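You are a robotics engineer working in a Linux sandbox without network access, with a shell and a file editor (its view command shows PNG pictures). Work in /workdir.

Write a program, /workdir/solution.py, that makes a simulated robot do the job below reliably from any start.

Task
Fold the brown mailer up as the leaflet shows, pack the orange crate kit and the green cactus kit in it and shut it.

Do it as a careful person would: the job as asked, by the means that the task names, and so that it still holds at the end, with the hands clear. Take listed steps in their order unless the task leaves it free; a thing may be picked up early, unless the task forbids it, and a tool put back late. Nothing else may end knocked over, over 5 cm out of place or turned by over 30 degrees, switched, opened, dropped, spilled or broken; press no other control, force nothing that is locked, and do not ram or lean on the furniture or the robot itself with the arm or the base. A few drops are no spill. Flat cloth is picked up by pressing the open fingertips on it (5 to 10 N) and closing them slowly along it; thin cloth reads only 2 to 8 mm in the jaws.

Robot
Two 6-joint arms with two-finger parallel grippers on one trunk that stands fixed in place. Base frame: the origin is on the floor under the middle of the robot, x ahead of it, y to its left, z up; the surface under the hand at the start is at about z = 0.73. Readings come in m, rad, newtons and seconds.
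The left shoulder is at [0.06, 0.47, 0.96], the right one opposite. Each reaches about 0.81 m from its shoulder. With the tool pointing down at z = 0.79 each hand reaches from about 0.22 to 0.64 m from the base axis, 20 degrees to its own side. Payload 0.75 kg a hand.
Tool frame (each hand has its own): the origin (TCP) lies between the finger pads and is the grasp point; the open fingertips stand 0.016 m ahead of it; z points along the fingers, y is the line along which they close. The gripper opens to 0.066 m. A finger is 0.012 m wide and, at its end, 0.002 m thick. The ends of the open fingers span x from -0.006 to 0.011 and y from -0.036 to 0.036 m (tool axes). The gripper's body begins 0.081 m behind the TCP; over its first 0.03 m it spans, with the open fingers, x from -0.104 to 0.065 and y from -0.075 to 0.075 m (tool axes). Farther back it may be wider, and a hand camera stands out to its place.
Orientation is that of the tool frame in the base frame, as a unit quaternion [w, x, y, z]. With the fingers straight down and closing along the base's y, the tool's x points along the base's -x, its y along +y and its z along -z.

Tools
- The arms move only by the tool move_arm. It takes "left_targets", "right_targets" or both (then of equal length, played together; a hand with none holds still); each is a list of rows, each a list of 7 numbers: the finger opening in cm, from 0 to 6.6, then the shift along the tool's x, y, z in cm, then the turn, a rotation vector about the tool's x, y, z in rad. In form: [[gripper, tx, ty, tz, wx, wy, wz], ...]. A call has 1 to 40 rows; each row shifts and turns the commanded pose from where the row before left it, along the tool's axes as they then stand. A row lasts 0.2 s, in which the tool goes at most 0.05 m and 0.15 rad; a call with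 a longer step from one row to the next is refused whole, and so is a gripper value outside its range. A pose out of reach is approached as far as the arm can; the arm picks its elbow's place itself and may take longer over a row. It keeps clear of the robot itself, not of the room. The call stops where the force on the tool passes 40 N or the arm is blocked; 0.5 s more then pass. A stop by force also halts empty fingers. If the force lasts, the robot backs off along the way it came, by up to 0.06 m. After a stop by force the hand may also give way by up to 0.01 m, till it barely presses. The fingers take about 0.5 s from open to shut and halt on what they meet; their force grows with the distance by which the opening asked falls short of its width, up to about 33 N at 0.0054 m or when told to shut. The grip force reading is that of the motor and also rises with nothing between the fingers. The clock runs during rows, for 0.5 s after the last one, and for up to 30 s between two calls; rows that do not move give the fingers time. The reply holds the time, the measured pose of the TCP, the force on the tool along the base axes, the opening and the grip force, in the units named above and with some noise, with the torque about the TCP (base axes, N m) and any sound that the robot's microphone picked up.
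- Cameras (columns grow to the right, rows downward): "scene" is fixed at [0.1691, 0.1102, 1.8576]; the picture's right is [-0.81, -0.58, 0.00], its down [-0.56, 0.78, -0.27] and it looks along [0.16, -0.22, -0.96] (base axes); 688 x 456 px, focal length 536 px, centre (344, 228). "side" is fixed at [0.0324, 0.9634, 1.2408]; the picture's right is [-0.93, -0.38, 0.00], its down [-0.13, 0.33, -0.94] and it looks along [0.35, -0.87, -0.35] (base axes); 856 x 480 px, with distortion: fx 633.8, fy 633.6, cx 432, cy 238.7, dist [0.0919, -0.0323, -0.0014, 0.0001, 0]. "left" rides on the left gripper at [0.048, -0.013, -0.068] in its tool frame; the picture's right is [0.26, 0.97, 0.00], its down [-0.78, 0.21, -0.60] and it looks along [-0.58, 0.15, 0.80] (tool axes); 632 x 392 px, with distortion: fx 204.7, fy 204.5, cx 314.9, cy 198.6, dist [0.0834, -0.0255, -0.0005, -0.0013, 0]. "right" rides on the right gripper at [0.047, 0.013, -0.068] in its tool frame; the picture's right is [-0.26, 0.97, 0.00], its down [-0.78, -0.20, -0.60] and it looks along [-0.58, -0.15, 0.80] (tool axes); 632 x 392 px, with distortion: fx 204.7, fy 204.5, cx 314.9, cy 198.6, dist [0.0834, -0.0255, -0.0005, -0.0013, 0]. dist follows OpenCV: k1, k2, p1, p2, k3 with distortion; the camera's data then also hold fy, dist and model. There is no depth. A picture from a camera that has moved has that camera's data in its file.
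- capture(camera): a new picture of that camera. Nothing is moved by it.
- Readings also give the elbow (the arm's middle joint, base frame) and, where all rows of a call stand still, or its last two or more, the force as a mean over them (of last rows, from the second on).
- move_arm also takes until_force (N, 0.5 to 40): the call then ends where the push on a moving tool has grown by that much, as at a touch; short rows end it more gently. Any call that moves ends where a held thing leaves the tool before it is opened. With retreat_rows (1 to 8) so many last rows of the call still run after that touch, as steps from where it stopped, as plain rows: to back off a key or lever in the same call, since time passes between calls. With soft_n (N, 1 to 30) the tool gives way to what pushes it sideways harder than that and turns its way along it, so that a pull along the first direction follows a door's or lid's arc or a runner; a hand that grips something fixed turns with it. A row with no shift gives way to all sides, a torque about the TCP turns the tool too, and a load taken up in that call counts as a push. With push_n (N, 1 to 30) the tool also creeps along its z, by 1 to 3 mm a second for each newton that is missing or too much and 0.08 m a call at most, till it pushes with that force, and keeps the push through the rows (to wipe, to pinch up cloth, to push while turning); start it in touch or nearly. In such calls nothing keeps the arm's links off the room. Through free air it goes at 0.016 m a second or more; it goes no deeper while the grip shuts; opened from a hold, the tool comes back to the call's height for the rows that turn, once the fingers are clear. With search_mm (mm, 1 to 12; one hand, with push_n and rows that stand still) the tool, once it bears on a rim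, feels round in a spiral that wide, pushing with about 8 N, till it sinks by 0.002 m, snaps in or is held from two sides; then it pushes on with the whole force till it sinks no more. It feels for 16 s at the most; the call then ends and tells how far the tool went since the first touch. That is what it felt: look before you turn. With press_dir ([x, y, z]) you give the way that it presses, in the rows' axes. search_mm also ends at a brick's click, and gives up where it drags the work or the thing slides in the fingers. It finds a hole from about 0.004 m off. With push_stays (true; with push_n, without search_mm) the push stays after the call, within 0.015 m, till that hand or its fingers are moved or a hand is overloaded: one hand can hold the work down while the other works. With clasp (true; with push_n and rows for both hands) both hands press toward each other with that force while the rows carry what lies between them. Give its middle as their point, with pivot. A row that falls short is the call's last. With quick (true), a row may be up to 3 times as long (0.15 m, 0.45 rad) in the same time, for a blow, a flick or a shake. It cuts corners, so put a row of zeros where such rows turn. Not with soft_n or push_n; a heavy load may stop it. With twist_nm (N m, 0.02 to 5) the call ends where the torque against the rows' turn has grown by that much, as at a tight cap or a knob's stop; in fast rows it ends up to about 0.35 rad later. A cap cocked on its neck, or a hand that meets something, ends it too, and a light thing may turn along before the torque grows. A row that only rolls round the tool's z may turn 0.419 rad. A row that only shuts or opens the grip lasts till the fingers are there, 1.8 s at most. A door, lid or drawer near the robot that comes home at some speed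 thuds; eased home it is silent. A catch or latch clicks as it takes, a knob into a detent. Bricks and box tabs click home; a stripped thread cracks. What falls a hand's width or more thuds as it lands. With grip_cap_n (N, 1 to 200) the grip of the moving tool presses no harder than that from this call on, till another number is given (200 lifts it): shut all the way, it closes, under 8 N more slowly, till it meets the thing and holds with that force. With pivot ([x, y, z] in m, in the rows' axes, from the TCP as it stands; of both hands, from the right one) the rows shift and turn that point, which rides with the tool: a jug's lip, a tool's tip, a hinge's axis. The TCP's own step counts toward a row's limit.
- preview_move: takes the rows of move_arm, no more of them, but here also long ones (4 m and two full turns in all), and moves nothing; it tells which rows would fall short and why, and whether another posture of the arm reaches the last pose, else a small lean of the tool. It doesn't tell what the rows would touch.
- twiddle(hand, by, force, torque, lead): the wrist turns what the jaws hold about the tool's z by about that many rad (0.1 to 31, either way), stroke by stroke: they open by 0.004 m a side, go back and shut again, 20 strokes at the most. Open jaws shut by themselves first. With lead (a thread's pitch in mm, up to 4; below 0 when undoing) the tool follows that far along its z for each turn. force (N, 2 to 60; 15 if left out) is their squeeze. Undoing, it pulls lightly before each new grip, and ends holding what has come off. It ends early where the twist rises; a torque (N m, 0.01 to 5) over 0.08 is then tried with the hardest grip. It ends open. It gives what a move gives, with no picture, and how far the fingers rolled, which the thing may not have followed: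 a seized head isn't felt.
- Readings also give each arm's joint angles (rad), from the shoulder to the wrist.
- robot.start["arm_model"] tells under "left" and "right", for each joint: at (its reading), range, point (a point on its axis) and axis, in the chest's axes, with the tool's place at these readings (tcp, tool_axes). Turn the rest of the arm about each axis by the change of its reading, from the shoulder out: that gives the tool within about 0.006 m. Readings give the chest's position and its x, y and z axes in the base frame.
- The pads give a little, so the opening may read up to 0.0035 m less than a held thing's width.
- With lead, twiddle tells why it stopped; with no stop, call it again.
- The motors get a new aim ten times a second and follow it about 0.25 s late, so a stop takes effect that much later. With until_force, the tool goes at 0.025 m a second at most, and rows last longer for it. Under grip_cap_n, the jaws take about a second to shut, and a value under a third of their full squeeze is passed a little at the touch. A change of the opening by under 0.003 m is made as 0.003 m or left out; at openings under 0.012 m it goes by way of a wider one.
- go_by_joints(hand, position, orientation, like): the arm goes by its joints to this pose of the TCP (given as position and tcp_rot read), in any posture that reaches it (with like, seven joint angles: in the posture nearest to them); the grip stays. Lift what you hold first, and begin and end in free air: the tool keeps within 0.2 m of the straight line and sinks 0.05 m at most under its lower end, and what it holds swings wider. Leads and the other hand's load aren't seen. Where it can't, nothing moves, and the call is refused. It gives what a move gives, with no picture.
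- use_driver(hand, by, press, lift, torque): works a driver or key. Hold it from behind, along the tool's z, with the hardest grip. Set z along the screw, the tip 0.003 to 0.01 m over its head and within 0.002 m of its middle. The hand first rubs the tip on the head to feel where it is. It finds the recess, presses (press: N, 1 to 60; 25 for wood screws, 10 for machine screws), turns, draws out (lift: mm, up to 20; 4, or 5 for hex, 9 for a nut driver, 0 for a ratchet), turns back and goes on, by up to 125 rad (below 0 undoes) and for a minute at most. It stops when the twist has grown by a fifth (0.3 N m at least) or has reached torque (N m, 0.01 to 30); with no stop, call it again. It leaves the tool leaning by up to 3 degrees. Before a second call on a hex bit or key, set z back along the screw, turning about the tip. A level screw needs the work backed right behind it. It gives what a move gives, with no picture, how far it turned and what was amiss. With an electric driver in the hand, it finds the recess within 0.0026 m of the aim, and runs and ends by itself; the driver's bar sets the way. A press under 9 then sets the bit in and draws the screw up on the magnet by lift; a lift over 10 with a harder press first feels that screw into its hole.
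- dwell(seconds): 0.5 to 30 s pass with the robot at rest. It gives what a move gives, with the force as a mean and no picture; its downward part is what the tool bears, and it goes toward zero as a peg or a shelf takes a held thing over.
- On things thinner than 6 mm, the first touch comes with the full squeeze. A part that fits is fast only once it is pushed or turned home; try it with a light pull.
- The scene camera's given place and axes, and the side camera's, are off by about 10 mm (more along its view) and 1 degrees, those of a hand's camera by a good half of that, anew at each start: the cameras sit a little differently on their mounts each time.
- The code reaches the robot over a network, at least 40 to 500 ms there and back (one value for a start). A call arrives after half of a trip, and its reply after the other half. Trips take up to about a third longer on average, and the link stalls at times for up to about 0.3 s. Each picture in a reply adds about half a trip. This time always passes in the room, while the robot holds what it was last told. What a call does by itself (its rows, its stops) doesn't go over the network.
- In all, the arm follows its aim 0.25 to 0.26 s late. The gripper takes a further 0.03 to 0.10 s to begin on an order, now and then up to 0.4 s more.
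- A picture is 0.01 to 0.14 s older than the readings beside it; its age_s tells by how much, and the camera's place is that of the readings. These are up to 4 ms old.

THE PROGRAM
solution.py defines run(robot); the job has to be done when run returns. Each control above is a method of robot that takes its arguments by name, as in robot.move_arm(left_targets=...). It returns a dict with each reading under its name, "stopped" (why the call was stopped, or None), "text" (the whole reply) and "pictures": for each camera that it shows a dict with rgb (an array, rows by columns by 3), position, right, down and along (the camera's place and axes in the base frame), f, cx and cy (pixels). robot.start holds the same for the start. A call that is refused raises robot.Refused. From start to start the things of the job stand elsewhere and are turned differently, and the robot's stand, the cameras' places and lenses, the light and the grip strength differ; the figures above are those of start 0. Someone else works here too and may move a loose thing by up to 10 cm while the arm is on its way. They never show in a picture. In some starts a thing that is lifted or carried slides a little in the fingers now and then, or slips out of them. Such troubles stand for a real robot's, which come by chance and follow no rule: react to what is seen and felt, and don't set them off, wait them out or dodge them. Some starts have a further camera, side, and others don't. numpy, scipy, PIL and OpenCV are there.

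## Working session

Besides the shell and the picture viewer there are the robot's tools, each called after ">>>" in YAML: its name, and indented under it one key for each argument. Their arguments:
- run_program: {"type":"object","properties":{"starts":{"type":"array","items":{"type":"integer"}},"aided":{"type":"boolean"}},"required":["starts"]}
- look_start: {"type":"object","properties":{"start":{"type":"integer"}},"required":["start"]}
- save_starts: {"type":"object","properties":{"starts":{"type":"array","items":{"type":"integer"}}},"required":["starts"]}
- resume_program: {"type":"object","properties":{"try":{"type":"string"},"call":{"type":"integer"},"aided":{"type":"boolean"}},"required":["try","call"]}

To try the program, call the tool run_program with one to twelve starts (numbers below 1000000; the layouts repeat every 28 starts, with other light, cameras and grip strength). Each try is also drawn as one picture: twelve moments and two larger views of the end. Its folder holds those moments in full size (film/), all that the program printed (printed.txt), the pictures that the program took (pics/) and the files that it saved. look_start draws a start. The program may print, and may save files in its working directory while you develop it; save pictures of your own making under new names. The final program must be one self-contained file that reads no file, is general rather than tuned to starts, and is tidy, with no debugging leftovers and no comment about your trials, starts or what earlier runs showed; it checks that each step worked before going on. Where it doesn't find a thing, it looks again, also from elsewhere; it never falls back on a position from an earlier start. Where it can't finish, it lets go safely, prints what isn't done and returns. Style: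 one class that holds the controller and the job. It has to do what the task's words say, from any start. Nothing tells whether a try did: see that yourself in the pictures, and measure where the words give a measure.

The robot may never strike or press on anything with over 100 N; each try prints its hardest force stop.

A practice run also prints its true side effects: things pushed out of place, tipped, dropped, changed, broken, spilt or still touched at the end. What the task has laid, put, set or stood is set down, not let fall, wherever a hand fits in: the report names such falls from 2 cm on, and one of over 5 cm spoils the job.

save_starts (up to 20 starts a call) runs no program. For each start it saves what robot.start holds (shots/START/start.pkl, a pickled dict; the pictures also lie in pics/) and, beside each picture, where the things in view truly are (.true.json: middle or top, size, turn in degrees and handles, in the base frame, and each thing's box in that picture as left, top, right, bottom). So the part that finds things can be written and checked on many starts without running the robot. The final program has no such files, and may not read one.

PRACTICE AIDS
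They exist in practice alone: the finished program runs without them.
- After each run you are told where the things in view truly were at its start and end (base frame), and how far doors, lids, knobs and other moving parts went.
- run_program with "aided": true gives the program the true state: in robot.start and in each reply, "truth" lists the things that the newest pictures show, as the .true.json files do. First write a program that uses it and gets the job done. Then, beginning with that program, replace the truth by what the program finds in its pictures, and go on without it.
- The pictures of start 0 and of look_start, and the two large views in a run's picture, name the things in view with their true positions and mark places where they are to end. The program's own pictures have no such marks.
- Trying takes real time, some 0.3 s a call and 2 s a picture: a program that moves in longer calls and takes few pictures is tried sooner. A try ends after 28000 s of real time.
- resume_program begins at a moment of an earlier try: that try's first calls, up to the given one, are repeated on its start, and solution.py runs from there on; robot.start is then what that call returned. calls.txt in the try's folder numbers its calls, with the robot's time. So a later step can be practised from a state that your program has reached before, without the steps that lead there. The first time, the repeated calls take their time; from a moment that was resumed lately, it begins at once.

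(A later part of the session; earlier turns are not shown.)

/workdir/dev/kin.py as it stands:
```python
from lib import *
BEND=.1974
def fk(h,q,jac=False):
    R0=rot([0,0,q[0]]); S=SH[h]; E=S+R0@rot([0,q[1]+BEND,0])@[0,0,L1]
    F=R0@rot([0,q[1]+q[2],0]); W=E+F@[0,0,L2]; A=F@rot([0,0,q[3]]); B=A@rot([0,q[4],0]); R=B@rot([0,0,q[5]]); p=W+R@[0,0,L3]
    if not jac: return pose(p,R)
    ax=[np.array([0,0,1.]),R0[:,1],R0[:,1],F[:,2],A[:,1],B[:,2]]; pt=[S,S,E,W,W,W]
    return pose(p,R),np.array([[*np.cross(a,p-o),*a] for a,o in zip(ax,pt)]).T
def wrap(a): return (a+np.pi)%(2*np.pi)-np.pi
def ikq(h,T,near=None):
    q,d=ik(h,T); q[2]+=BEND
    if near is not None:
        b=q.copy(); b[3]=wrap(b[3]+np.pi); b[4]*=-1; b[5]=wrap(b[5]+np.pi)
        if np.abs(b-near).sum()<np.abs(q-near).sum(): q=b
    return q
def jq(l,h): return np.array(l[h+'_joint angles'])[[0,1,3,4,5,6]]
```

```bash
cd /workdir && cat src/a_base.py src/b_mailer.py src/c_vision.py
```

```text
import cv2
import numpy as np
from scipy.spatial.transform import Rotation

inv = np.linalg.inv
norm = np.linalg.norm
rad = np.radians

HANDS = ("left", "right")
SIDE = {"left": -1, "right": 1}      # which end of the mailer a hand works at
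TABLE = 0.73

# The arm: link lengths, and how its soft joints give and stick.
UPPER_ARM, FOREARM, HAND, UPPER_ARM_BEND = 0.3058, 0.3, 0.1998, 0.1974
FINGERTIP = np.array([0.003, 0.0, 0.0163])                      # from the TCP
GIVE = 1 / np.array([43.0, 265.0, 227.0, 78.0, 37.0, 10.4])     # rad per N m
STICK = np.array([5.5, 11.0, 9.0, 0.0, 4.0, 0.0]) / 1000        # rad
OPEN = 0.066


def rot(vector):
    return cv2.Rodrigues(np.array(vector, float))[0]


def rotvec(matrix):
    return Rotation.from_matrix(matrix).as_rotvec()


def turn(axis, degrees):
    """Rotation about x, y or z (axis 0, 1 or 2)."""
    return rot(np.eye(3)[axis] * rad(degrees))


def pose(position=(0, 0, 0), rotation=np.eye(3)):
    result = np.eye(4)
    result[:3, :3], result[:3, 3] = rotation, position
    return result


def nudge(six):
    return pose(six[:3], rot(six[3:]))


def apply(frame, points):
    return np.asarray(points) @ frame[:3, :3].T + frame[:3, 3]


def shifted(frame, by):
    return pose(frame[:3, 3] + by, frame[:3, :3])


def between(a, b, share):
    swing = rotvec(a[:3, :3].T @ b[:3, :3])
    return pose(a[:3, 3] + share * (b - a)[:3, 3], a[:3, :3] @ rot(share * swing))


def apart(a, b):
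    """Distance and angle between two poses."""
    return norm((b - a)[:3, 3]), norm(rotvec(a[:3, :3].T @ b[:3, :3]))


def unit(vector):
    return np.asarray(vector, float) / norm(vector)


def mm(*values):
    return np.array(values, float) / 1000


def wrap(angle):
    return (angle + np.pi) % (2 * np.pi) - np.pi


def forward(q):
    """Pose of the fingertips' middle, from the shoulder, and its position Jacobian."""
    waist = rot([0, 0, q[0]])
    elbow = waist @ rot([0, q[1] + UPPER_ARM_BEND, 0]) @ [0, 0, UPPER_ARM]
    fore = waist @ rot([0, q[1] + q[2], 0])
    wrist = elbow + fore[:, 2] * FOREARM
    rolled = fore @ rot([0, 0, q[3]])
    tool = rolled @ rot([0, q[4], 0]) @ rot([0, 0, q[5]])
    tip = wrist + tool @ (FINGERTIP + [0, 0, HAND])
    axes = [waist[:, 2], waist[:, 1], waist[:, 1], fore[:, 2], rolled[:, 1], tool[:, 2]]
    levers = tip - np.array([np.zeros(3), np.zeros(3), elbow, wrist, wrist, wrist])
    return pose(tip, tool), np.cross(axes, levers).T


def inverse(tip, near):
    """Joint angles that give this fingertip pose, with the wrist as near to `near` as can be."""
    tool = tip[:3, :3]
    wrist = tip[:3, 3] - tool @ (FINGERTIP + [0, 0, HAND])
    cosine = (wrist @ wrist - UPPER_ARM ** 2 - FOREARM ** 2) / (2 * UPPER_ARM * FOREARM)
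    bend = np.arccos(np.clip(cosine, -1, 1))
    lean = np.arctan2(norm(wrist[:2]), wrist[2]) - np.arctan2(
        FOREARM * np.sin(bend), UPPER_ARM + FOREARM * np.cos(bend))
    waist = np.arctan2(wrist[1], wrist[0])
    m = (rot([0, 0, waist]) @ rot([0, lean + bend, 0])).T @ tool
    angles = np.array([np.arctan2(m[1, 2], m[0, 2]), np.arccos(np.clip(m[2, 2], -1, 1)),
                       np.arctan2(m[2, 1], -m[2, 0])])
    flipped = wrap(angles * [1, -1, 1] + [np.pi, 0, np.pi])
    best = min(angles, flipped, key=lambda a: np.abs(a - near[3:]).sum())
    return np.r_[waist, lean - UPPER_ARM_BEND, bend + UPPER_ARM_BEND, best]
# The mailer's own frame lies under the middle of its floor: x to the right, y to the lid.
# A panel: the panel it hangs on, a point and the axis of its crease, its outline in the flat blank (mm).
def mirrored(half):
    return half + [(-x, y) for x, y in half[::-1]]


def make_panels():
    panels = {
        "floor": (None, (0, 0), (0, 0), mirrored([(88, -56.5), (88, 56.5)])),
        "front": ("floor", (0, -56.5), (-1, 0),
                  mirrored([(3, -109.5), (8, -112), (11, -120), (85, -120), (85, -56.5)])),
        "back": ("floor", (0, 56.5), (1, 0), mirrored([(85, 56.5), (85, 119.5)])),
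        "lid": ("back", (0, 119.5), (1, 0), mirrored([(76.5, 119.5), (76.5, 229.5)])),
        "tuck": ("lid", (0, 229.5), (1, 0),
                 mirrored([(73, 229.5), (73, 264), (71, 274), (66, 280), (60, 284), (51, 286)])),
    }
    ear = [(85, 59.5), (134, 59.5), (138, 64), (138, 101), (113, 115), (85, 117)]
    wing = [(76.5, 122), (90, 124), (100, 130), (112, 142), (122, 154), (132, 169), (132, 203), (76.5, 222)]
    for hand, side in SIDE.items():
        for name, parent, outline in (
                ("outer", "floor", [(88, -57), (151, -57), (151, 57), (88, 57)]),
                ("top", hand + " outer", [(151, -53.5), (158, -53.5), (158, 53.5), (151, 53.5)]),
                ("inner", hand + " top", [(158, -53.5), (220, -50.5), (220, 50.5), (158, 53.5)]),
                ("front ear", "front", [(x, -y) for x, y in ear]),
                ("back ear", "back", ear),
                ("wing", "lid", wing)):
            panels[f"{hand} {name}"] = (parent, (side * outline[0][0], 0), (0, -side),
                                        [(side * x, y) for x, y in outline])
    return panels


PANELS = make_panels()
CARD = 0.003


def panel_frames(fold):
    """For each panel, the map from the flat blank to where the crease angles (degrees) put it."""
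    frames = {}
    for name, (parent, point, axis, _) in PANELS.items():
        crease = mm(*point, 1.5)
        swing = pose(crease, rot(np.r_[axis, 0] * rad(fold.get(name, 0)))) @ pose(-crease)
        frames[name] = frames[parent] @ swing if parent else np.eye(4)
    return frames


def corners(name, height=CARD):
    outline = np.array(PANELS[name][3]) / 1000
    return np.c_[outline, np.full(len(outline), height)]


# The flat blank as it looks from above, on a grid.
CELL = 0.0015
GRID = np.dstack(np.meshgrid(np.arange(-170, 171) * CELL, np.arange(-100, 214) * CELL, CARD))


def painted(outlines):
    """Share of each grid cell that these outlines (mm) cover."""
    fine = 4
    image = np.zeros((GRID.shape[0] * fine, GRID.shape[1] * fine), np.uint8)
    for outline in outlines:
        cells = (np.array(outline) / 1000 - GRID[0, 0, :2]) / CELL
        cv2.fillPoly(image, [np.round((cells * fine + (fine - 1) / 2) * 16).astype(np.int32)], 255, shift=4)
    return cv2.resize(image, GRID.shape[1::-1], interpolation=cv2.INTER_AREA).astype(np.float32) / 255


def blur(image, sigma):
    return cv2.GaussianBlur(image, (0, 0), sigma)


def make_template():
    """Pinkness and brightness of the blank: card is pinker than wood, creases and slots are dark."""
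    def bar(x0, x1, y0, y1):
        return [(x0, y0), (x1, y0), (x1, y1), (x0, y1)]

    creases = [bar(-half, half, y - 2, y + 2) for half, y in ((88, -56.5), (88, 56.5), (77, 119.5), (73, 229.5))]
    slots, slits = [], []
    for s in (-1, 1):
        creases += [bar(s * x - 2, s * x + 2, y0, y1) for x, y0, y1 in (
            (88, -57, 57), (151, -55, 55), (158, -54, 54), (85, 59, 118), (85, -118, -59), (76.5, 122, 222))]
        for t in (-1, 1):
            slots.append(bar(s * 78.7, s * 83.3, t * 18, t * 42))
            slits.append(bar(s * 86, s * 135, t * 57.3, t * 59.2))
    card = painted([panel[3] for panel in PANELS.values()] + slits)
    crease = blur(painted(creases), 1)
    return card + 0.5 * crease, -0.12 * crease - 0.5 * painted(slots + slits)


TEMPLATE = make_template()
# What the pictures have to tell: each arm's joint offsets, stand and camera mount,
# the fixed cameras' mounts, and the mailer's x, y and yaw. With their spread at the start.
PART = {"left": slice(0, 18), "right": slice(18, 36), "scene": slice(36, 42), "side": slice(42, 48),
        "mailer": slice(48, 51)}
ARM_SPREAD = [12, 6, 6, 40, 35, 40, 5, 5, 3, 4, 4, 1, 3.5, 3.5, 6, 7, 8, 5]
SPREAD = np.array(2 * ARM_SPREAD + 2 * [10, 10, 20, 15, 15, 15] + [1, 1, 1]) / 1000


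def given_pose(picture):
    u, _, v = np.linalg.svd(np.array([picture["right"], picture["down"], picture["along"]]).T)
    return pose(picture["position"], u @ v)


def pixels(picture, points):
    """Where points, given in the camera's frame, show in its picture."""
    depth = np.maximum(points[..., 2], 1e-4)
    x, y = points[..., 0] / depth, points[..., 1] / depth
    if "dist" in picture:
        k1, k2, p1, p2, k3 = picture["dist"]
        r = np.minimum(x * x + y * y, 3.6)
        scale = 1 + r * (k1 + r * (k2 + r * k3))
        x, y = x * scale + 2 * p1 * x * y + p2 * (r + 2 * x * x), y * scale + p1 * (r + 2 * y * y) + 2 * p2 * x * y
    return np.stack([picture["cx"] - 0.5 + picture["f"] * x,
                     picture["cy"] - 0.5 + picture.get("fy", picture["f"]) * y], -1)


def sample(image, at):
    return cv2.remap(image, at.astype(np.float32), None, cv2.INTER_LINEAR, borderValue=0)


def features(rgb):
    """Pinkness, log brightness, and whether a pixel has the colour of card or wood."""
    red, green, blue = cv2.split(np.log(blur(rgb.astype(np.float32), 0.7) + 4))
    pink = red - green - 0.42 * (green - blue)
    warm = blur(red - blue, 1.5)
    brown = ((warm > 0.13) & (warm < 0.8) & (np.abs(blur(pink, 1.5)) < 0.12)).astype(np.uint8)
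    square = np.ones((5, 5), np.uint8)
    brown = cv2.erode(cv2.morphologyEx(brown, cv2.MORPH_CLOSE, square), square)
    return np.dstack([pink, green, brown.astype(np.float32)])


def band(image, valid, sigma):
    """Detail of about this size, from the valid cells only."""
    fine, coarse = (blur(image * valid, s) / (blur(valid, s) + 1e-3) for s in (sigma, 3.5 * sigma))
    return fine - coarse


def search_blank(picture, seen, camera, yaws, centre, reach):
    """Best match of the flat blank on the table within reach of a place: its score, x, y and yaw."""
    step, half = 2 * CELL, 100
    span = np.arange(-half - int(reach / step), half + int(reach / step) + 1) * step
    table = np.dstack(np.meshgrid(centre[0] + span, centre[1] + span, TABLE + CARD))
    points = apply(inv(camera), table)
    top = sample(seen, pixels(picture, points))
    valid = ((top[..., 2] > 0.99) & (points[..., 2] > 0.02)).astype(np.float32)
    layers = []
    for channel, sigma, floor in ((0, 1.5, 0.003), (1, 1.0, 0.01)):
        detail = band(top[..., channel], valid, sigma) * valid
        layers.append(detail / np.sqrt(blur(detail ** 2, 8) / (blur(valid, 8) + 1e-3) + floor ** 2))
    models = [band(t, np.ones_like(t), s) for t, s in zip(TEMPLATE, (3, 2))]
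    models[1] = np.clip(models[1], -0.04, 0.04)
    local = np.dstack(np.meshgrid(*2 * [np.arange(-half, half + 1) * step]))
    best = (-np.inf,)
    for yaw in yaws:
        cells = ((local @ rot([0, 0, yaw])[:2, :2] - GRID[0, 0, :2]) / CELL).astype(np.float32)
        score = 0
        for layer, model in zip(layers, models):
            turned = sample(model, cells)
            score = score + cv2.matchTemplate(layer, turned / norm(turned), cv2.TM_CCORR)
        _, peak, _, (column, row) = cv2.minMaxLoc(score)
        best = max(best, (peak, centre[0] + span[column + half], centre[1] + span[row + half], yaw))
    return best


def fit_blank(picture, seen, start, spread, usable, scales):
    """Aligns the template with a picture, from the blank's pose `start` in the camera's frame.

    Returns the small move (in the blank's frame) that fits best, how well the picture tells it,
    and how alike the two then are.
    """
    prior, move = inv(spread), np.zeros(6)
    for sigma in scales:
        blank = start @ nudge(move)
        points = apply(blank, GRID)
        top = sample(seen, pixels(picture, points))
        valid = ((top[..., 2] > 0.99) & (points[..., 2] > 0.02) & usable).astype(np.float32)
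        eye = inv(blank)[:3, 3]
        rays = GRID - eye
        distance = norm(rays, axis=-1)
        coarseness = distance / picture["f"] * np.sqrt(distance / max(eye[2], 0.01)) / CELL
        weight = valid * blur(valid, sigma) ** 2 / (1 + (coarseness / sigma) ** 2)
        information, pull, likeness = np.zeros((6, 6)), np.zeros(6), 0
        for channel, least_gain, least_slope in ((0, 0.012, 0.016), (1, 0.5, 0.0016)):
            found, model = band(top[..., channel], valid, sigma), band(TEMPLATE[channel], valid, sigma)
            dy, dx = np.gradient(model, CELL)
            edge = (weight > 0.02) & (np.hypot(dx, dy) > least_slope / sigma / CELL)
            if edge.sum() < 50:
                continue
            w, found, model, ray = weight[edge], found[edge], model[edge], rays[edge]
            gain = max(w @ (found * model) / (w @ model ** 2), least_gain)
            likeness += w @ (found * model) / np.sqrt((w @ model ** 2) * (w @ found ** 2)) / 2
            slope = gain * np.c_[dx[edge], dy[edge], -(dx[edge] * ray[:, 0] + dy[edge] * ray[:, 1]) / ray[:, 2]]
            jacobian = np.c_[slope, np.cross(GRID[edge], slope)]
            miss = found - gain * model
            noise = 2.25 * (w @ miss ** 2) / w.sum()
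            w = w / (noise + miss ** 2) / (8 * sigma ** 2)
            information += jacobian.T @ (jacobian * w[:, None])
            pull -= jacobian.T @ (w * miss)
        move += np.linalg.solve(information + prior, pull - prior @ move)
    return move, information, likeness


TIP_CORNERS = np.array([[x, y * OPEN / 2, 0] for y in (-1, 1) for x in (-0.0048, 0.0048)])


def find_tip_corners(picture, bright, tips):
    """Pixels of the open fingertips' corners; `tips` is their expected pose in the camera's frame."""
    found, zoom, half = [], 4, 45
    for corner in TIP_CORNERS:
        at = pixels(picture, apply(tips, corner * [0, 1, 1] + mm((0, 0, 0), (1, 0, 0), (0, 0, 1))))
        span = np.arange(-half * zoom, half * zoom) / zoom
        window = np.dstack(np.meshgrid(at[0, 0] + span, at[0, 1] + span)).astype(np.float32)
        patch = sample(bright, window)
        dark = (patch < np.mean(np.percentile(patch, [8, 75]))).astype(np.uint8)
        _, labels, sizes, _ = cv2.connectedComponentsWithStats(dark)
        finger = window[labels == 1 + np.argmax(sizes[1:, cv2.CC_STAT_AREA])]
        across, along = ((finger - at[0]) @ inv(at[1:] - at[0])).T
        found.append(finger[np.argmax(along + 0.6 * np.sign(corner[0]) * across)])
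    return np.array(found)
```

```bash
cd /workdir && cat src/l_init.py src/m_motion.py src/n_seeing.py dev/dbg.py dev/build.py dev/mock.py dev/tile.py solution.py
```

```text
class Init:
    def __init__(self, robot):
        self.robot = robot
        self.heard = ""
        self.state = np.zeros(len(SPREAD))
        self.spread = np.diag(SPREAD ** 2)
        self.fold = {}
        self.setup_arms()
class Motion:
    def setup_arms(self):
        self.readings = self.robot.start
        model = self.readings["arm_model"]
        self.shoulder = {h: pose(np.add(self.readings["chest position"], model[h]["point"][1])) for h in HANDS}
        self.joints = {h: np.array([0, 0, 1.5, 0, 1.0, 0]) for h in HANDS}
        self.trail = {h: np.array([STICK, -STICK]) for h in HANDS}    # behind the aim, either way
        self.way = {h: np.zeros(6) for h in HANDS}
        self.note(self.readings)
        self.aim = {h: self.read_tcp(h) for h in HANDS}
        self.goal = {h: (self.tip(h), OPEN, np.zeros(3)) for h in HANDS}

    def note(self, reply):
        self.readings = reply
        for h in HANDS:
            self.joints[h] = inverse(inv(self.shoulder[h]) @ self.read_tcp(h) @ pose(FINGERTIP), self.joints[h])

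    def read_tcp(self, hand):
        w, x, y, z = self.readings[hand + "_tcp_rot"]
        return pose(self.readings[hand + "_position"], Rotation.from_quat([x, y, z, w]).as_matrix())

    def tip(self, hand, joints=None, state=None):
        """Where the fingertips' middle truly is."""
        offset, stand, _ = (self.state if state is None else state)[PART[hand]].reshape(3, 6)
        return self.shoulder[hand] @ nudge(stand) @ forward((self.joints[hand] if joints is None else joints) + offset)[0]

    def sampled(self, hand, keys, speed, spin):
        """The way through the key frames (pose, opening, force), cut into rows."""
        rows, last = [], self.goal[hand]
        for key in keys:
            key = key if isinstance(key, tuple) else (key,)
            frame = key[0]
            gap = key[1] if len(key) > 1 and key[1] is not None else last[1]
            force = np.array(key[2], float) if len(key) > 2 else np.zeros(3)
            distance, angle = apart(last[0], frame)
            count = int(np.ceil(max(distance / speed / 0.2, angle / spin / 0.2, norm(force - last[2]) / 8, 0.5)))
            for share in np.arange(1, count + 1) / count:
                rows.append((between(last[0], frame, share), last[1] + share * (gap - last[1]),
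                             last[2] + share * (force - last[2])))
            last = (frame, gap, force)
        return rows

    def aims(self, hand, rows):
        """What to command so that the soft, sticking joints follow these rows."""
        shoulder, q, way = self.shoulder[hand], self.joints[hand], self.way[hand]
        offset, stand, _ = self.state[PART[hand]].reshape(3, 6)
        for frame, gap, force in rows:
            wanted = inverse(inv(shoulder @ nudge(stand)) @ frame, q + offset) - offset
            load = GIVE * (forward(wanted)[1].T @ force)
            way = np.clip(way + wrap(wanted - q) / 0.002, -1, 1)
            q = wanted
            up, down = self.trail[hand]
            trail = (up + down) / 2 + way * (up - down) / 2
            yield shoulder @ forward(q + load + trail)[0] @ pose(-FINGERTIP), gap, q, way

    def move(self, speed=0.2, spin=0.65, rest=0, free=False, **paths):
        """Plays the hands' paths together. Returns whether they were played in full."""
        rows = {h: self.sampled(h, p if isinstance(p, list) else [p], speed, spin) for h, p in paths.items()}
        count = max(map(len, rows.values())) + rest
        plans = {h: list(self.aims(h, r + r[-1:] * (count - len(r)))) for h, r in rows.items()}
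        table = {h: [] for h in plans}
        for i in range(count):
            sizes = [apart(self.aim[h], plans[h][i][0]) for h in plans]
            parts = int(np.ceil(max(max(d / 0.049, a / 0.148, 0.5) for d, a in sizes)))
            for h in plans:
                start, (end, gap, _, self.way[h]) = self.aim[h], plans[h][i]
                for share in np.arange(1, parts + 1) / parts:
                    here = between(start, end, share)
                    step = inv(self.aim[h]) @ here
                    table[h].append(np.r_[np.clip(gap * 100, 0, 6.6), step[:3, 3] * 100, rotvec(step[:3, :3])].tolist())
                    self.aim[h] = here
        for h in plans:
            self.goal[h] = rows[h][-1]
        whole = True
        for i in range(0, len(next(iter(table.values()))), 40):
            reply = self.robot.move_arm(**{h + "_targets": t[i:i + 40] for h, t in table.items()})
            self.note(reply)
            self.heard += reply["text"]
            if reply["stopped"] or "short" in reply["text"] or "out of reach" in reply["text"]:
                whole = False
                break
        if not whole:
            for h in HANDS if reply["stopped"] else plans:
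                self.aim[h] = self.read_tcp(h)
                self.goal[h] = (self.tip(h), self.goal[h][1], np.zeros(3))
        elif free:
            for h in plans:
                _, _, q, way = plans[h][-1]
                error = np.clip(wrap(q - self.joints[h]), -0.01, 0.01) * (STICK > 0)
                self.trail[h] += 0.35 * error * np.array([way > 0.9, way < -0.9])
        return whole
class Seeing:
    def capture(self, camera):
        """A picture, with what is needed to place its camera."""
        picture = dict(self.robot.capture(camera=camera)["pictures"][camera], camera=camera)
        picture["given"] = given_pose(picture)
        if camera in HANDS:
            picture["joints"] = self.joints[camera]
            picture["given"] = inv(self.read_tcp(camera) @ pose(FINGERTIP)) @ picture["given"]
        picture["seen"] = features(picture["rgb"])
        return picture

    def camera_pose(self, picture, state=None):
        state = self.state if state is None else state
        camera = picture["camera"]
        if camera in HANDS:
            return self.tip(camera, picture["joints"], state) @ nudge(state[PART[camera]][12:]) @ picture["given"]
        return picture["given"] @ nudge(state[PART[camera]])

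    def mailer(self, state=None):
        x, y, yaw = (self.state if state is None else state)[PART["mailer"]]
        return pose([x, y, TABLE], rot([0, 0, yaw]))

    def derivative(self, function, *parts):
        base = function(self.state)
        jacobian = np.zeros((len(base), len(self.state)))
        for part in parts:
            for i in range(PART[part].start, PART[part].stop):
                jacobian[:, i] = (function(self.state + 1e-5 * np.eye(len(self.state))[i]) - base) / 1e-5
        return jacobian

    def correct(self, jacobian, miss, noise):
        """A Kalman step."""
        gain = self.spread @ jacobian.T @ inv(jacobian @ self.spread @ jacobian.T + noise)
        self.state = self.state + gain @ miss
        self.spread = self.spread - gain @ jacobian @ self.spread
        self.spread = (self.spread + self.spread.T) / 2

    def doubt(self, shift, degrees):
        """The mailer may have moved by about so much."""
        part = PART["mailer"]
        self.spread[part, part] += np.diag([shift, shift, rad(degrees)]) ** 2

    def find_blank(self, picture, anywhere):
        """Searches a picture for the flat blank and, if it shows, takes it to be there."""
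        x, y, yaw = self.state[PART["mailer"]]
        if anywhere:
            yaws, centre, reach = rad(np.arange(-180, 180, 3)), (0.4, -0.05), 0.4
        else:
            yaws, centre, reach = yaw + rad(np.arange(-9, 10, 1.5)), (x, y), 0.07
        return search_blank(picture, picture["seen"], self.camera_pose(picture), yaws, centre, reach)

    def measure_flat(self, picture, guess=None):
        """Learns from the panels that lie flat in a picture. Returns how well they matched."""
        def blank(state):
            return inv(self.camera_pose(picture, state)) @ self.mailer(state)

        def deviation(state):
            change = inv(expected) @ blank(state)
            return np.r_[change[:3, 3], rotvec(change[:3, :3])]

        expected = blank(self.state)
        jacobian = self.derivative(deviation, picture["camera"], "mailer")
        floor = np.diag(mm(0.4, 0.4, 0.4, 1.5, 1.5, 1.5) ** 2)
        spread = jacobian @ self.spread @ jacobian.T + floor
        start = np.zeros(6)
        if guess is not None:
            start = deviation(np.r_[self.state[:-3], guess])
        seen, usable = self.flat_only(picture, expected)
        rough = np.sqrt(spread[0, 0] + spread[1, 1]) > 0.003
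        scales = (6, 6, 4, 4, 3, 3, 2, 2, 1.4, 1, 1) if rough else (3, 2, 2, 1.4, 1, 1)
        move, information, likeness = fit_blank(picture, seen, expected @ nudge(start), spread, usable, scales)
        if likeness > 0.3:
            noise = inv(information + 1e-3 * inv(spread))
            change = nudge(start) @ nudge(move)
            miss = np.r_[change[:3, 3], rotvec(change[:3, :3])] + noise @ inv(spread) @ move
            self.correct(jacobian, miss, noise + floor)
        return likeness

    def flat_only(self, picture, blank):
        """The picture without the raised panels, and the part of the template that still holds."""
        frames = panel_frames(self.fold)
        raised = [name for name, frame in frames.items() if not np.allclose(frame, np.eye(4))]
        seen = picture["seen"].copy()
        hidden = np.zeros(seen.shape[:2], np.uint8)
        for name in raised:
            outline = corners(name)
            outline = np.vstack([np.linspace(a, b, 6) for a, b in zip(outline, np.roll(outline, -1, 0))])
            at = pixels(picture, apply(blank @ frames[name], outline))
            cv2.fillPoly(hidden, [np.clip(at, -3000, 3000).astype(np.int32)], 1)
        margin = 15 if picture["camera"] in HANDS else 7
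        seen[..., 2] *= 1 - cv2.dilate(hidden, np.ones((margin, margin), np.uint8))
        return seen, cv2.dilate(painted([PANELS[name][3] for name in raised]), np.ones((7, 7))) == 0

    def measure_fingers(self, pictures):
        """Learns the camera's mount from where the open fingertips show in its pictures."""
        picture, hand = pictures[0], pictures[0]["camera"]

        def tips(state):
            return inv(nudge(state[PART[hand]][12:]) @ picture["given"])

        def expected(state):
            return pixels(picture, apply(tips(state), TIP_CORNERS)).ravel()

        bright = np.max([p["rgb"][..., 0] for p in pictures], 0).astype(np.float32)
        miss = find_tip_corners(picture, bright, tips(self.state)).ravel() - expected(self.state)
        jacobian, noise = self.derivative(expected, hand), 0.8 ** 2 * np.eye(8)
        if miss @ inv(jacobian @ self.spread @ jacobian.T + noise) @ miss < 60:
            self.correct(jacobian, miss, noise)
        return miss
import pickle,os,glob,time
from core import *
import core
np.set_printoptions(precision=1,suppress=True,linewidth=170)
class Spy:
    def __init__(s,robot,dev): s._r=robot; s._d=dev; s.start=robot.start; s.Refused=robot.Refused
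    def __getattr__(s,n):
        f=getattr(s._r,n)
        def g(**k):
            r=f(**k); s._d.spy(n,k,r); return r
        return g
def start_no(): return int(os.getcwd().split('start')[-1].split('_')[0])
class Dev(Packer):
    def __init__(s,robot):
        s.out=open('log.txt','w'); s.truth={}; s.seen={}; s.log=[]; s.pics={}; s.ncall=0; s.tagname=''
        s.spy('start',{},robot.start); Packer.__init__(s,Spy(robot,s))
    def p(s,*a): print(*a,file=s.out,flush=True)
    def spy(s,n,k,r):
        if n not in('start','capture','preview_move'): s.ncall+=1
        if 'truth' in r:
            s.seen={t['name'].replace('brown mailer ',''):t for t in r['truth']}; s.truth.update(s.seen)
        if r.get('stopped'): s.p('   STOPPED',r['stopped'][:110])
        for l in r.get('text','').split('\n'):
            if any(w in l for w in('sound','heard','short','click','reach')): s.p('   TEXT',l[:200])
        if n=='capture':
            c=k['camera']; p=r['pictures'][c]; name=f'{len(s.pics):02d}{s.tagname}_{c}'
            s.pics[name]=dict(p,truth=r.get('truth'),alltruth=dict(s.truth),joints={h:s.joints[h].copy() for h in HANDS},state=s.state.copy(),spread=s.spread.copy(),fold=dict(s.fold),tcp={h:s.read_tcp(h) for h in HANDS},gaps={h:s.readings[h+'_finger_gap'] for h in HANDS},shoulder=s.shoulder)
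            cv2.imwrite(f'p_{name}.png',p['rgb'][:,:,::-1])
        else: s.log.append({a:b for a,b in r.items() if a not in('pictures','text','arm_model')})
    def pic(s,c,tag=''):
        s.tagname=tag; p=s.robot.capture(camera=c)['pictures'][c]; s.tagname=''; return p
    def save(s): pickle.dump((s.log,s.pics),open('log.pkl','wb'))
    def angles(s):
        return ' '.join(f"{''.join(w[0] for w in n.split()) if ' ' in n else n}={t['now']:.0f}" for n,t in sorted(s.seen.items()) if 'now' in t and abs(t['now'])>.5)
    def true_box(s):
        t=s.truth['brown mailer']; return pose([*t['centre'][:2],.73],turn(2,t['yaw']))
    def q(s,tag=''):
        m=s.truth.get('brown mailer',{}); s.p(f"{s.ncall} {s.readings['clock']:.0f}s",tag,'|',*m.get('centre',[]),m.get('yaw'),m.get('tilt'),s.angles())
    def err(s,h):
        T=s.tip(h);G=s.goal[h][0]; return f"{h[0]} e{(T-G)[:3,3]*1000} r{np.degrees(rotvec(T[:3,:3]@G[:3,:3].T))} F{np.array(s.readings[h+'_ft_force'])}"
    SKIP=('robot','out','log','pics','readings','truth','seen')
    def mark(s,name):
        pickle.dump({k:v for k,v in s.__dict__.items() if k not in s.SKIP}|{'truth':s.truth},open(f'ck_{name}.pkl','wb')); s.p(f'CHECKPOINT {name} call {s.ncall} clock {s.readings["clock"]}')
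    def load(s,run,name):
        f=glob.glob(f'/workdir/runs/{run}*/ck_{name}.pkl'); assert len(f)==1,f
        t=s.truth; s.__dict__.update(pickle.load(open(f[0],'rb'))); s.truth.update(t); s.note(s.readings)
def lean(az,el,roll=0):
    """tool pointing toward azimuth az, el below level; roll 0: hand camera underneath/behind, rail level"""
    return turn(2,az)@turn(1,90+el)@turn(2,roll)
"""joins src/*.py: module parts a_*, b_*..; class parts m_*, n_*.. become one class"""
import glob,re,sys
def text():
    fs=sorted(glob.glob('/workdir/src/*.py')); out=[]; first=True
    for f in fs:
        s=open(f).read()
        if s.startswith('class '):
            head,s=s.split('\n',1)
            if first: s='\nclass Packer:\n    """The controller of the two arms, and the job."""\n\n'+s; first=False
        elif out: s='\n'+s
        out.append(s)
    return '\n'.join(out)
if __name__=='__main__': open('/workdir/dev/core.py','w').write(text())
import pickle,glob,json,time
from core import *
np.set_printoptions(precision=1,suppress=True,linewidth=190)
class R:
    def __init__(s,n): s.start=pickle.load(open(f'/workdir/shots/{n%28}/start.pkl','rb'))
def packer(n): return Packer(R(n))
def asp(p,cam):
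    p=dict(p,camera=cam); p['given']=given_pose(p)
    if cam in HANDS: p['given']=inv(p['tcp'][cam]@pose(FINGERTIP))@p['given']; p['alljoints']=p['joints']; p['joints']=p['joints'][cam]
    p['seen']=features(p['rgb']); return p
import cv2,numpy as np,sys,glob,os
def tile(files,cols,out='/workdir/tmp/a.png',w=632,crop=None):
    ims=[]
    for f in files:
        im=cv2.imread(f) if isinstance(f,str) else f
        if crop is not None: im=im[crop[1]:crop[3],crop[0]:crop[2]]
        im=cv2.resize(im,(w,int(im.shape[0]*w/im.shape[1])),interpolation=cv2.INTER_AREA if w<im.shape[1] else cv2.INTER_CUBIC)
        if isinstance(f,str): cv2.putText(im,os.path.basename(f)[2:-4],(4,14),0,.5,(0,255,255),1)
        ims.append(im)
    H=max(i.shape[0] for i in ims); ims=[np.pad(i,((0,H-i.shape[0]),(0,0),(0,0))) for i in ims]
    while len(ims)%cols: ims.append(ims[0]*0)
    cv2.imwrite(out,np.vstack([np.hstack(ims[i:i+cols]) for i in range(0,len(ims),cols)]))
def lastrun(): return sorted(glob.glob('/workdir/runs/*'),key=lambda s:int(os.path.basename(s).split('_')[0]))[-1]
if __name__=='__main__':
    # tile.py run pattern[,pattern] cols width [crop]
    r=lastrun() if sys.argv[1]=='-' else glob.glob(f'/workdir/runs/{int(sys.argv[1]):03d}_*')[0]
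    fs=[f for p in sys.argv[2].split(',') for f in sorted(glob.glob(f'{r}/p_{p}.png'),key=os.path.getmtime)]
    tile(fs,int(sys.argv[3]),w=int(sys.argv[4]),crop=list(map(int,sys.argv[5].split(','))) if len(sys.argv)>5 else None)
import sys; sys.path.insert(0,'/workdir/dev')
from dbg import *
def run(robot):
    d=Dev(robot)
    try: A(d)
    finally: d.save()
def A(d):
    rs=np.random.RandomState(start_no()); M=d.true_box(); c=M[:3,3]
    rolls=[0,0,30,60,90,90,120,150,150,110,70,30,0,-30,-60,-90,-90,-110,-70,-20]
    for i,ro in enumerate(rolls):
        G={}
        for h in HANDS:
            s=SIDE[h]
            for k in range(300):
                az=rs.uniform(-20,150); el=rs.choice([90,75,60,50]) 
                R=lean(az,el,az+ro)
                if s<0: R=np.diag([1,-1,1.])@R@np.diag([1,-1,1.])
                T=pose([rs.uniform(.3,.42),-s*rs.uniform(.12,.2),rs.uniform(.79,.86)],R)
                q=inverse(d.shoulder[h],T,d.joints[h]); cam=apply(T,[.046,0,-.084]); v=R@[-.3,-.15*s,.95]; hit=cam+v*(cam[2]-.73)/-v[2]
                if q[2]>.75 and q[4]>.35 and abs(q[3])<1.7 and abs(q[5])<2.9 and abs(q[5]-d.joints[h][5])<1.6 and norm(hit[:2]-c[:2]-[.04,0])<.17+k*.0003: break
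            else: T=d.goal[h][0]
            G[h]=T
        ok=d.move(speed=.24,spin=.72,free=True,rest=1,**G); d.p(i,ok,d.err('left'),'|',d.err('right'))
        d.pic('left'); d.pic('right')
        v=unit(rs.randn(3))*rs.choice([.005,.02]); d.move(speed=.06,free=True,**{h:shifted(G[h],v) for h in G}); d.p('     ',d.err('left'),'|',d.err('right'))
    d.p({h:d.trail[h]*1000 for h in HANDS}); d.pic('scene')
```

View /workdir/start0/pics/000_scene.png

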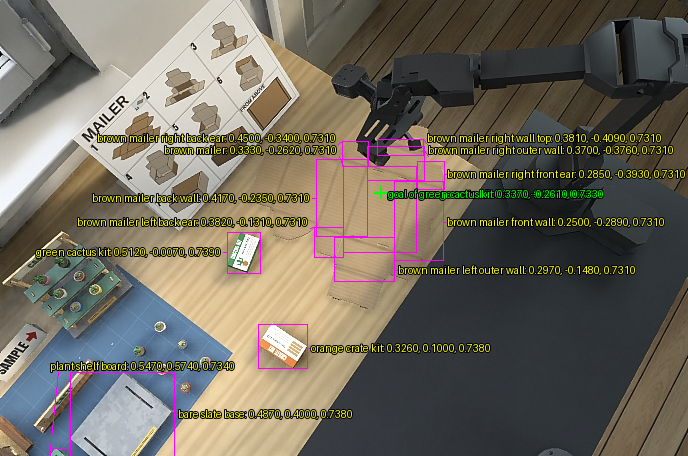

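View /workdir/start0/pics/000_side.png

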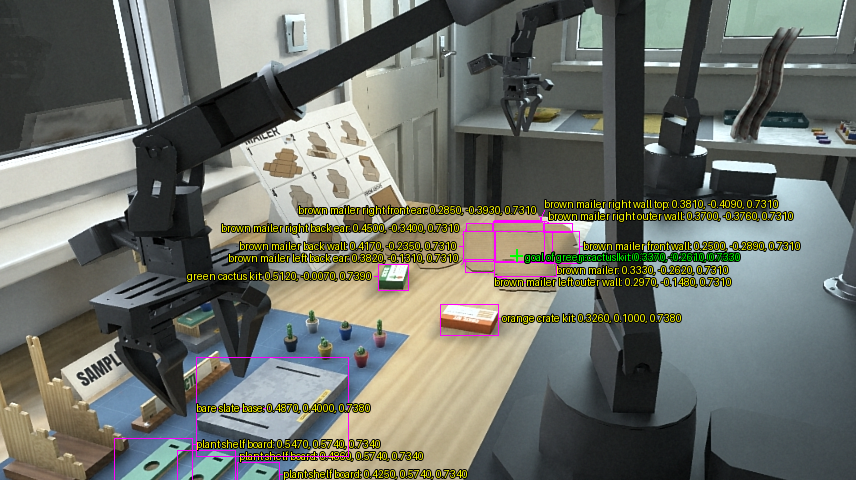

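```bash
cd /workdir && ls tmp pics runs/011_start6 runs/011_start6/film | head -120; cat dev/flat.py | head -80
```

```text
pics:

runs/011_start6:
calls.txt
film
film.png
log.pkl
log.txt
p_00_left.png
p_01_right.png
p_02_left.png
p_03_right.png
p_04_left.png
p_05_right.png
p_06_left.png
p_07_right.png
p_08_left.png
p_09_right.png
p_10_left.png
p_11_right.png
p_12_left.png
p_13_right.png
p_14_left.png
p_15_right.png
p_16_left.png
p_17_right.png
p_18_left.png
p_19_right.png
p_20_left.png
p_21_right.png
p_22_left.png
p_23_right.png
p_24_left.png
p_25_right.png
p_26_left.png
p_27_right.png
p_28_left.png
p_29_right.png
p_30_left.png
p_31_right.png
p_32_left.png
p_33_right.png
p_34_left.png
p_35_right.png
p_36_left.png
p_37_right.png
p_38_left.png
p_39_right.png
p_40_scene.png
pics
printed.txt
solution.py

runs/011_start6/film:
00_0s.png
01_5s.png
02_12s.png
03_18s.png
04_24s.png
05_29s.png
06_42s.png
07_47s.png
08_53s.png
09_60s.png
10_61s.png
11_61s.png

tmp:
a.png
avg.npy
avg.py
avg2.npy
c.py
cal11.pkl
cal11b.pkl
cal62.pkl
f1.py
f2.py
f3.py
f4.py
f5.py
f6.py
f7.py
f8.py
g.py
g1.py
j.py
j2.py
j3.py
lay.py
m0.png
m1.png
m2.png
mont.py
ortho.py
pl.py
from kin import *
HALF=[(0,-109),(6,-111),(10,-116),(11,-120),(85,-120),(85,-117),(113,-115),(138,-101),(138,-64),(134,-59.5),(86,-59.5),(86,-57),(151,-57),(151,-53.5),(158,-53.5),(219.5,-50.5),(219.5,-40),(222.5,-39),(222.5,-21),(219.5,-20),(219.5,20),(222.5,21),(222.5,39),(219.5,40),(219.5,50.5),(158,53.5),(151,53.5),(151,57),(86,57),(86,59.5),(134,59.5),(138,64),(138,101),(113,115),(85,117),(85,119.5),(77,119.5),(77,122),(90,124),(100,130),(112,142),(122,154),(132,169),(132,203),(77,222),(77,229.5),(73,229.5),(73,264),(71,274),(66,280),(60,284),(51,286),(0,286)]
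OUT=np.array(HALF+[(-x,y) for x,y in HALF[::-1]],float)
RES=1.5; X0,Y0,NX,NY=-255.,-150.,341,314
gx,gy=np.meshgrid(X0+RES*np.arange(NX),Y0+RES*np.arange(NY))
def templates():
    k=6; px=lambda P:np.round(((np.array(P,float)-[X0,Y0])/RES*k+(k-1)/2)*16).astype(np.int32)
    def poly(*Ps):
        im=np.zeros((NY*k,NX*k),np.uint8)
        for P in Ps: cv2.fillPoly(im,[px(P)],255,shift=4)
        return cv2.resize(im,(NX,NY),interpolation=cv2.INTER_AREA).astype(np.float32)/255
    box=lambda a,b,c,d:[(a,c),(b,c),(b,d),(a,d)]
    card=poly(OUT)
    cr=[box(-88,88,y-2,y+2) for y in(-56.5,56.5)]+[box(-77,77,y-2,y+2) for y in(119.5,229.5)]
    sl=[];st=[]
    for s in(1,-1):
        cr+=[box(s*x-2,s*x+2,a,b) for x,a,b in((88,-57,57),(151,-55,55),(158,-54,54),(85,59,118),(85,-118,-59),(76.5,122,222))]
        for t in(1,-1): sl.append(box(s*79,s*83,t*18,t*42)); st.append(box(s*86,s*135,t*57,t*59.5))
    cr=cv2.GaussianBlur(poly(*cr),(0,0),1.); sl=poly(*sl); st=poly(*st)
    return np.maximum(card,st)+.5*cr, -.12*cr-.5*sl-.5*st, card
TC,TL,CARD=templates()
GRID=np.stack([gx/1000,gy/1000,gx*0+.0025],-1)
def feats(rgb):
    L=np.log(cv2.GaussianBlur(rgb.astype(np.float32),(0,0),.7)+4)
    c=L[...,0]-L[...,1]-.42*(L[...,1]-L[...,2]); s=cv2.GaussianBlur(L[...,0]-L[...,2],(0,0),1.5)
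    ok=((s>.13)&(s<.8)&(np.abs(cv2.GaussianBlur(c,(0,0),1.5))<.12)).astype(np.uint8)
    ok=cv2.morphologyEx(ok,cv2.MORPH_CLOSE,np.ones((5,5),np.uint8)); ok=cv2.erode(ok,np.ones((5,5),np.uint8))
    return np.dstack([c,L[...,1],ok.astype(np.float32)])
def campose(p): return pose(p['position'],np.stack([unit(p['right']),unit(p['down']),unit(p['along'])],1))
def ortho_R(T):
    u,_,v=np.linalg.svd(T[:3,:3]); return pose(T[:3,3],u@v)
def pix(p,Q):
    z=np.maximum(Q[...,2],1e-4); x=Q[...,0]/z; y=Q[...,1]/z; r=x*x+y*y
    if 'dist' in p:
        k1,k2,p1,p2,k3=p['dist']; r=np.minimum(r,3.6); s=1+k1*r+k2*r*r+k3*r**3
        x,y=x*s+2*p1*x*y+p2*(r+2*x*x),y*s+p1*(r+2*y*y)+2*p2*x*y
    return np.stack([p['cx']+p['f']*x,p['cy']+p.get('fy',p['f'])*y],-1)
def warp(p,F,B,off=-.5):
    """B: blank in camera"""
    Q=GRID@B[:3,:3].T+B[:3,3]; uv=(pix(p,Q)+off).astype(np.float32)
    W=cv2.remap(F,uv[...,0],uv[...,1],cv2.INTER_LINEAR,borderValue=0); W[...,2]*=Q[...,2]>.02
    return W,Q
def band(I,w,s):
    g=lambda a,s:cv2.GaussianBlur(a,(0,0),s)
    return g(I*w,s)/(g(w,s)+1e-3)-g(I*w,3.5*s)/(g(w,3.5*s)+1e-3)
def fit(p,B,scales=(6,6,6,4,4,3,2,2,1.3,1.3,1,1),off=-.5,prior=(.02,.08)):
    F=feats(p['rgb']); B0=B.copy(); tot=np.zeros(6)
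    for s in scales:
        W,Q=warp(p,F,B,off); ok=(W[...,2]>.99).astype(np.float32)
        c=inv(B)[:3,3]; D=GRID-c; dist=np.linalg.norm(D,axis=-1); foot=dist/p['f']*np.sqrt(dist/c[2])*1000/RES
        w=ok*cv2.GaussianBlur(ok,(0,0),s)**2/(1+(foot/s)**2)
        H=np.zeros((6,6)); g=np.zeros(6); sc=[]
        for ch,T in enumerate((TC,TL)):
            a=band(W[...,ch],ok,s); t=band(T,ok,s); G=lambda x:cv2.GaussianBlur(x,(0,0),25)
            k0=(w*a*t).sum()/(w*t*t).sum(); gain=max(k0,(.012,.5)[ch])
            ty,tx=np.gradient(t*gain,RES/1000); r=a-gain*t
            m=(w>.02)&(tx*tx+ty*ty>(.05*gain/s/RES*1000*(1,.1)[ch])**2*.1)
            n=np.stack([tx[m],ty[m],-(tx[m]*D[m][:,0]+ty[m]*D[m][:,1])/D[m][:,2]],1)
            J=np.hstack([n,np.cross(GRID[m],n)]); sg=1.5*np.sqrt((w[m]*r[m]**2).sum()/w[m].sum())
            ww=w[m]/(1+(r[m]/sg)**2)/sg**2/(8*s*s)
            H+=J.T@(J*ww[:,None]); g-=J.T@(ww*r[m]); sc.append((w*a*t).sum()/np.sqrt((w*t*t).sum()*(w*a*a).sum()))
        c3=np.array([[0,c[2],-c[1]],[-c[2],0,c[0]],[c[1],-c[0],0]]); A=np.block([[np.eye(3)/prior[0],c3/prior[0]],[np.zeros((3,3)),np.eye(3)/prior[1]]]); P=A.T@A
        d=np.linalg.solve(H+P,g-P@tot); tot+=d; B=B@pose(d[:3],rot(d[3:]))
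    return B,H,sc
def draw(p,B,off=-.5):
    im=p['rgb'][:,:,::-1].copy(); P=np.vstack([np.linspace(a,b,8) for a,b in zip(OUT,np.roll(OUT,-1,0))]); Q=np.c_[P/1000,np.full(len(P),.003)]@B[:3,:3].T+B[:3,3]
    for u in (pix(p,Q)+off)[Q[:,2]>.02]: cv2.circle(im,tuple(np.round(u*16).astype(int)),10,(255,0,0),-1,shift=4)
    return im
def true_blank(truth):
    T={t['name'].replace('brown mailer ',''):t for t in truth}; m=T['brown mailer']
    return pose([*m['centre'][:2],.73],Rz(m['yaw']))
```

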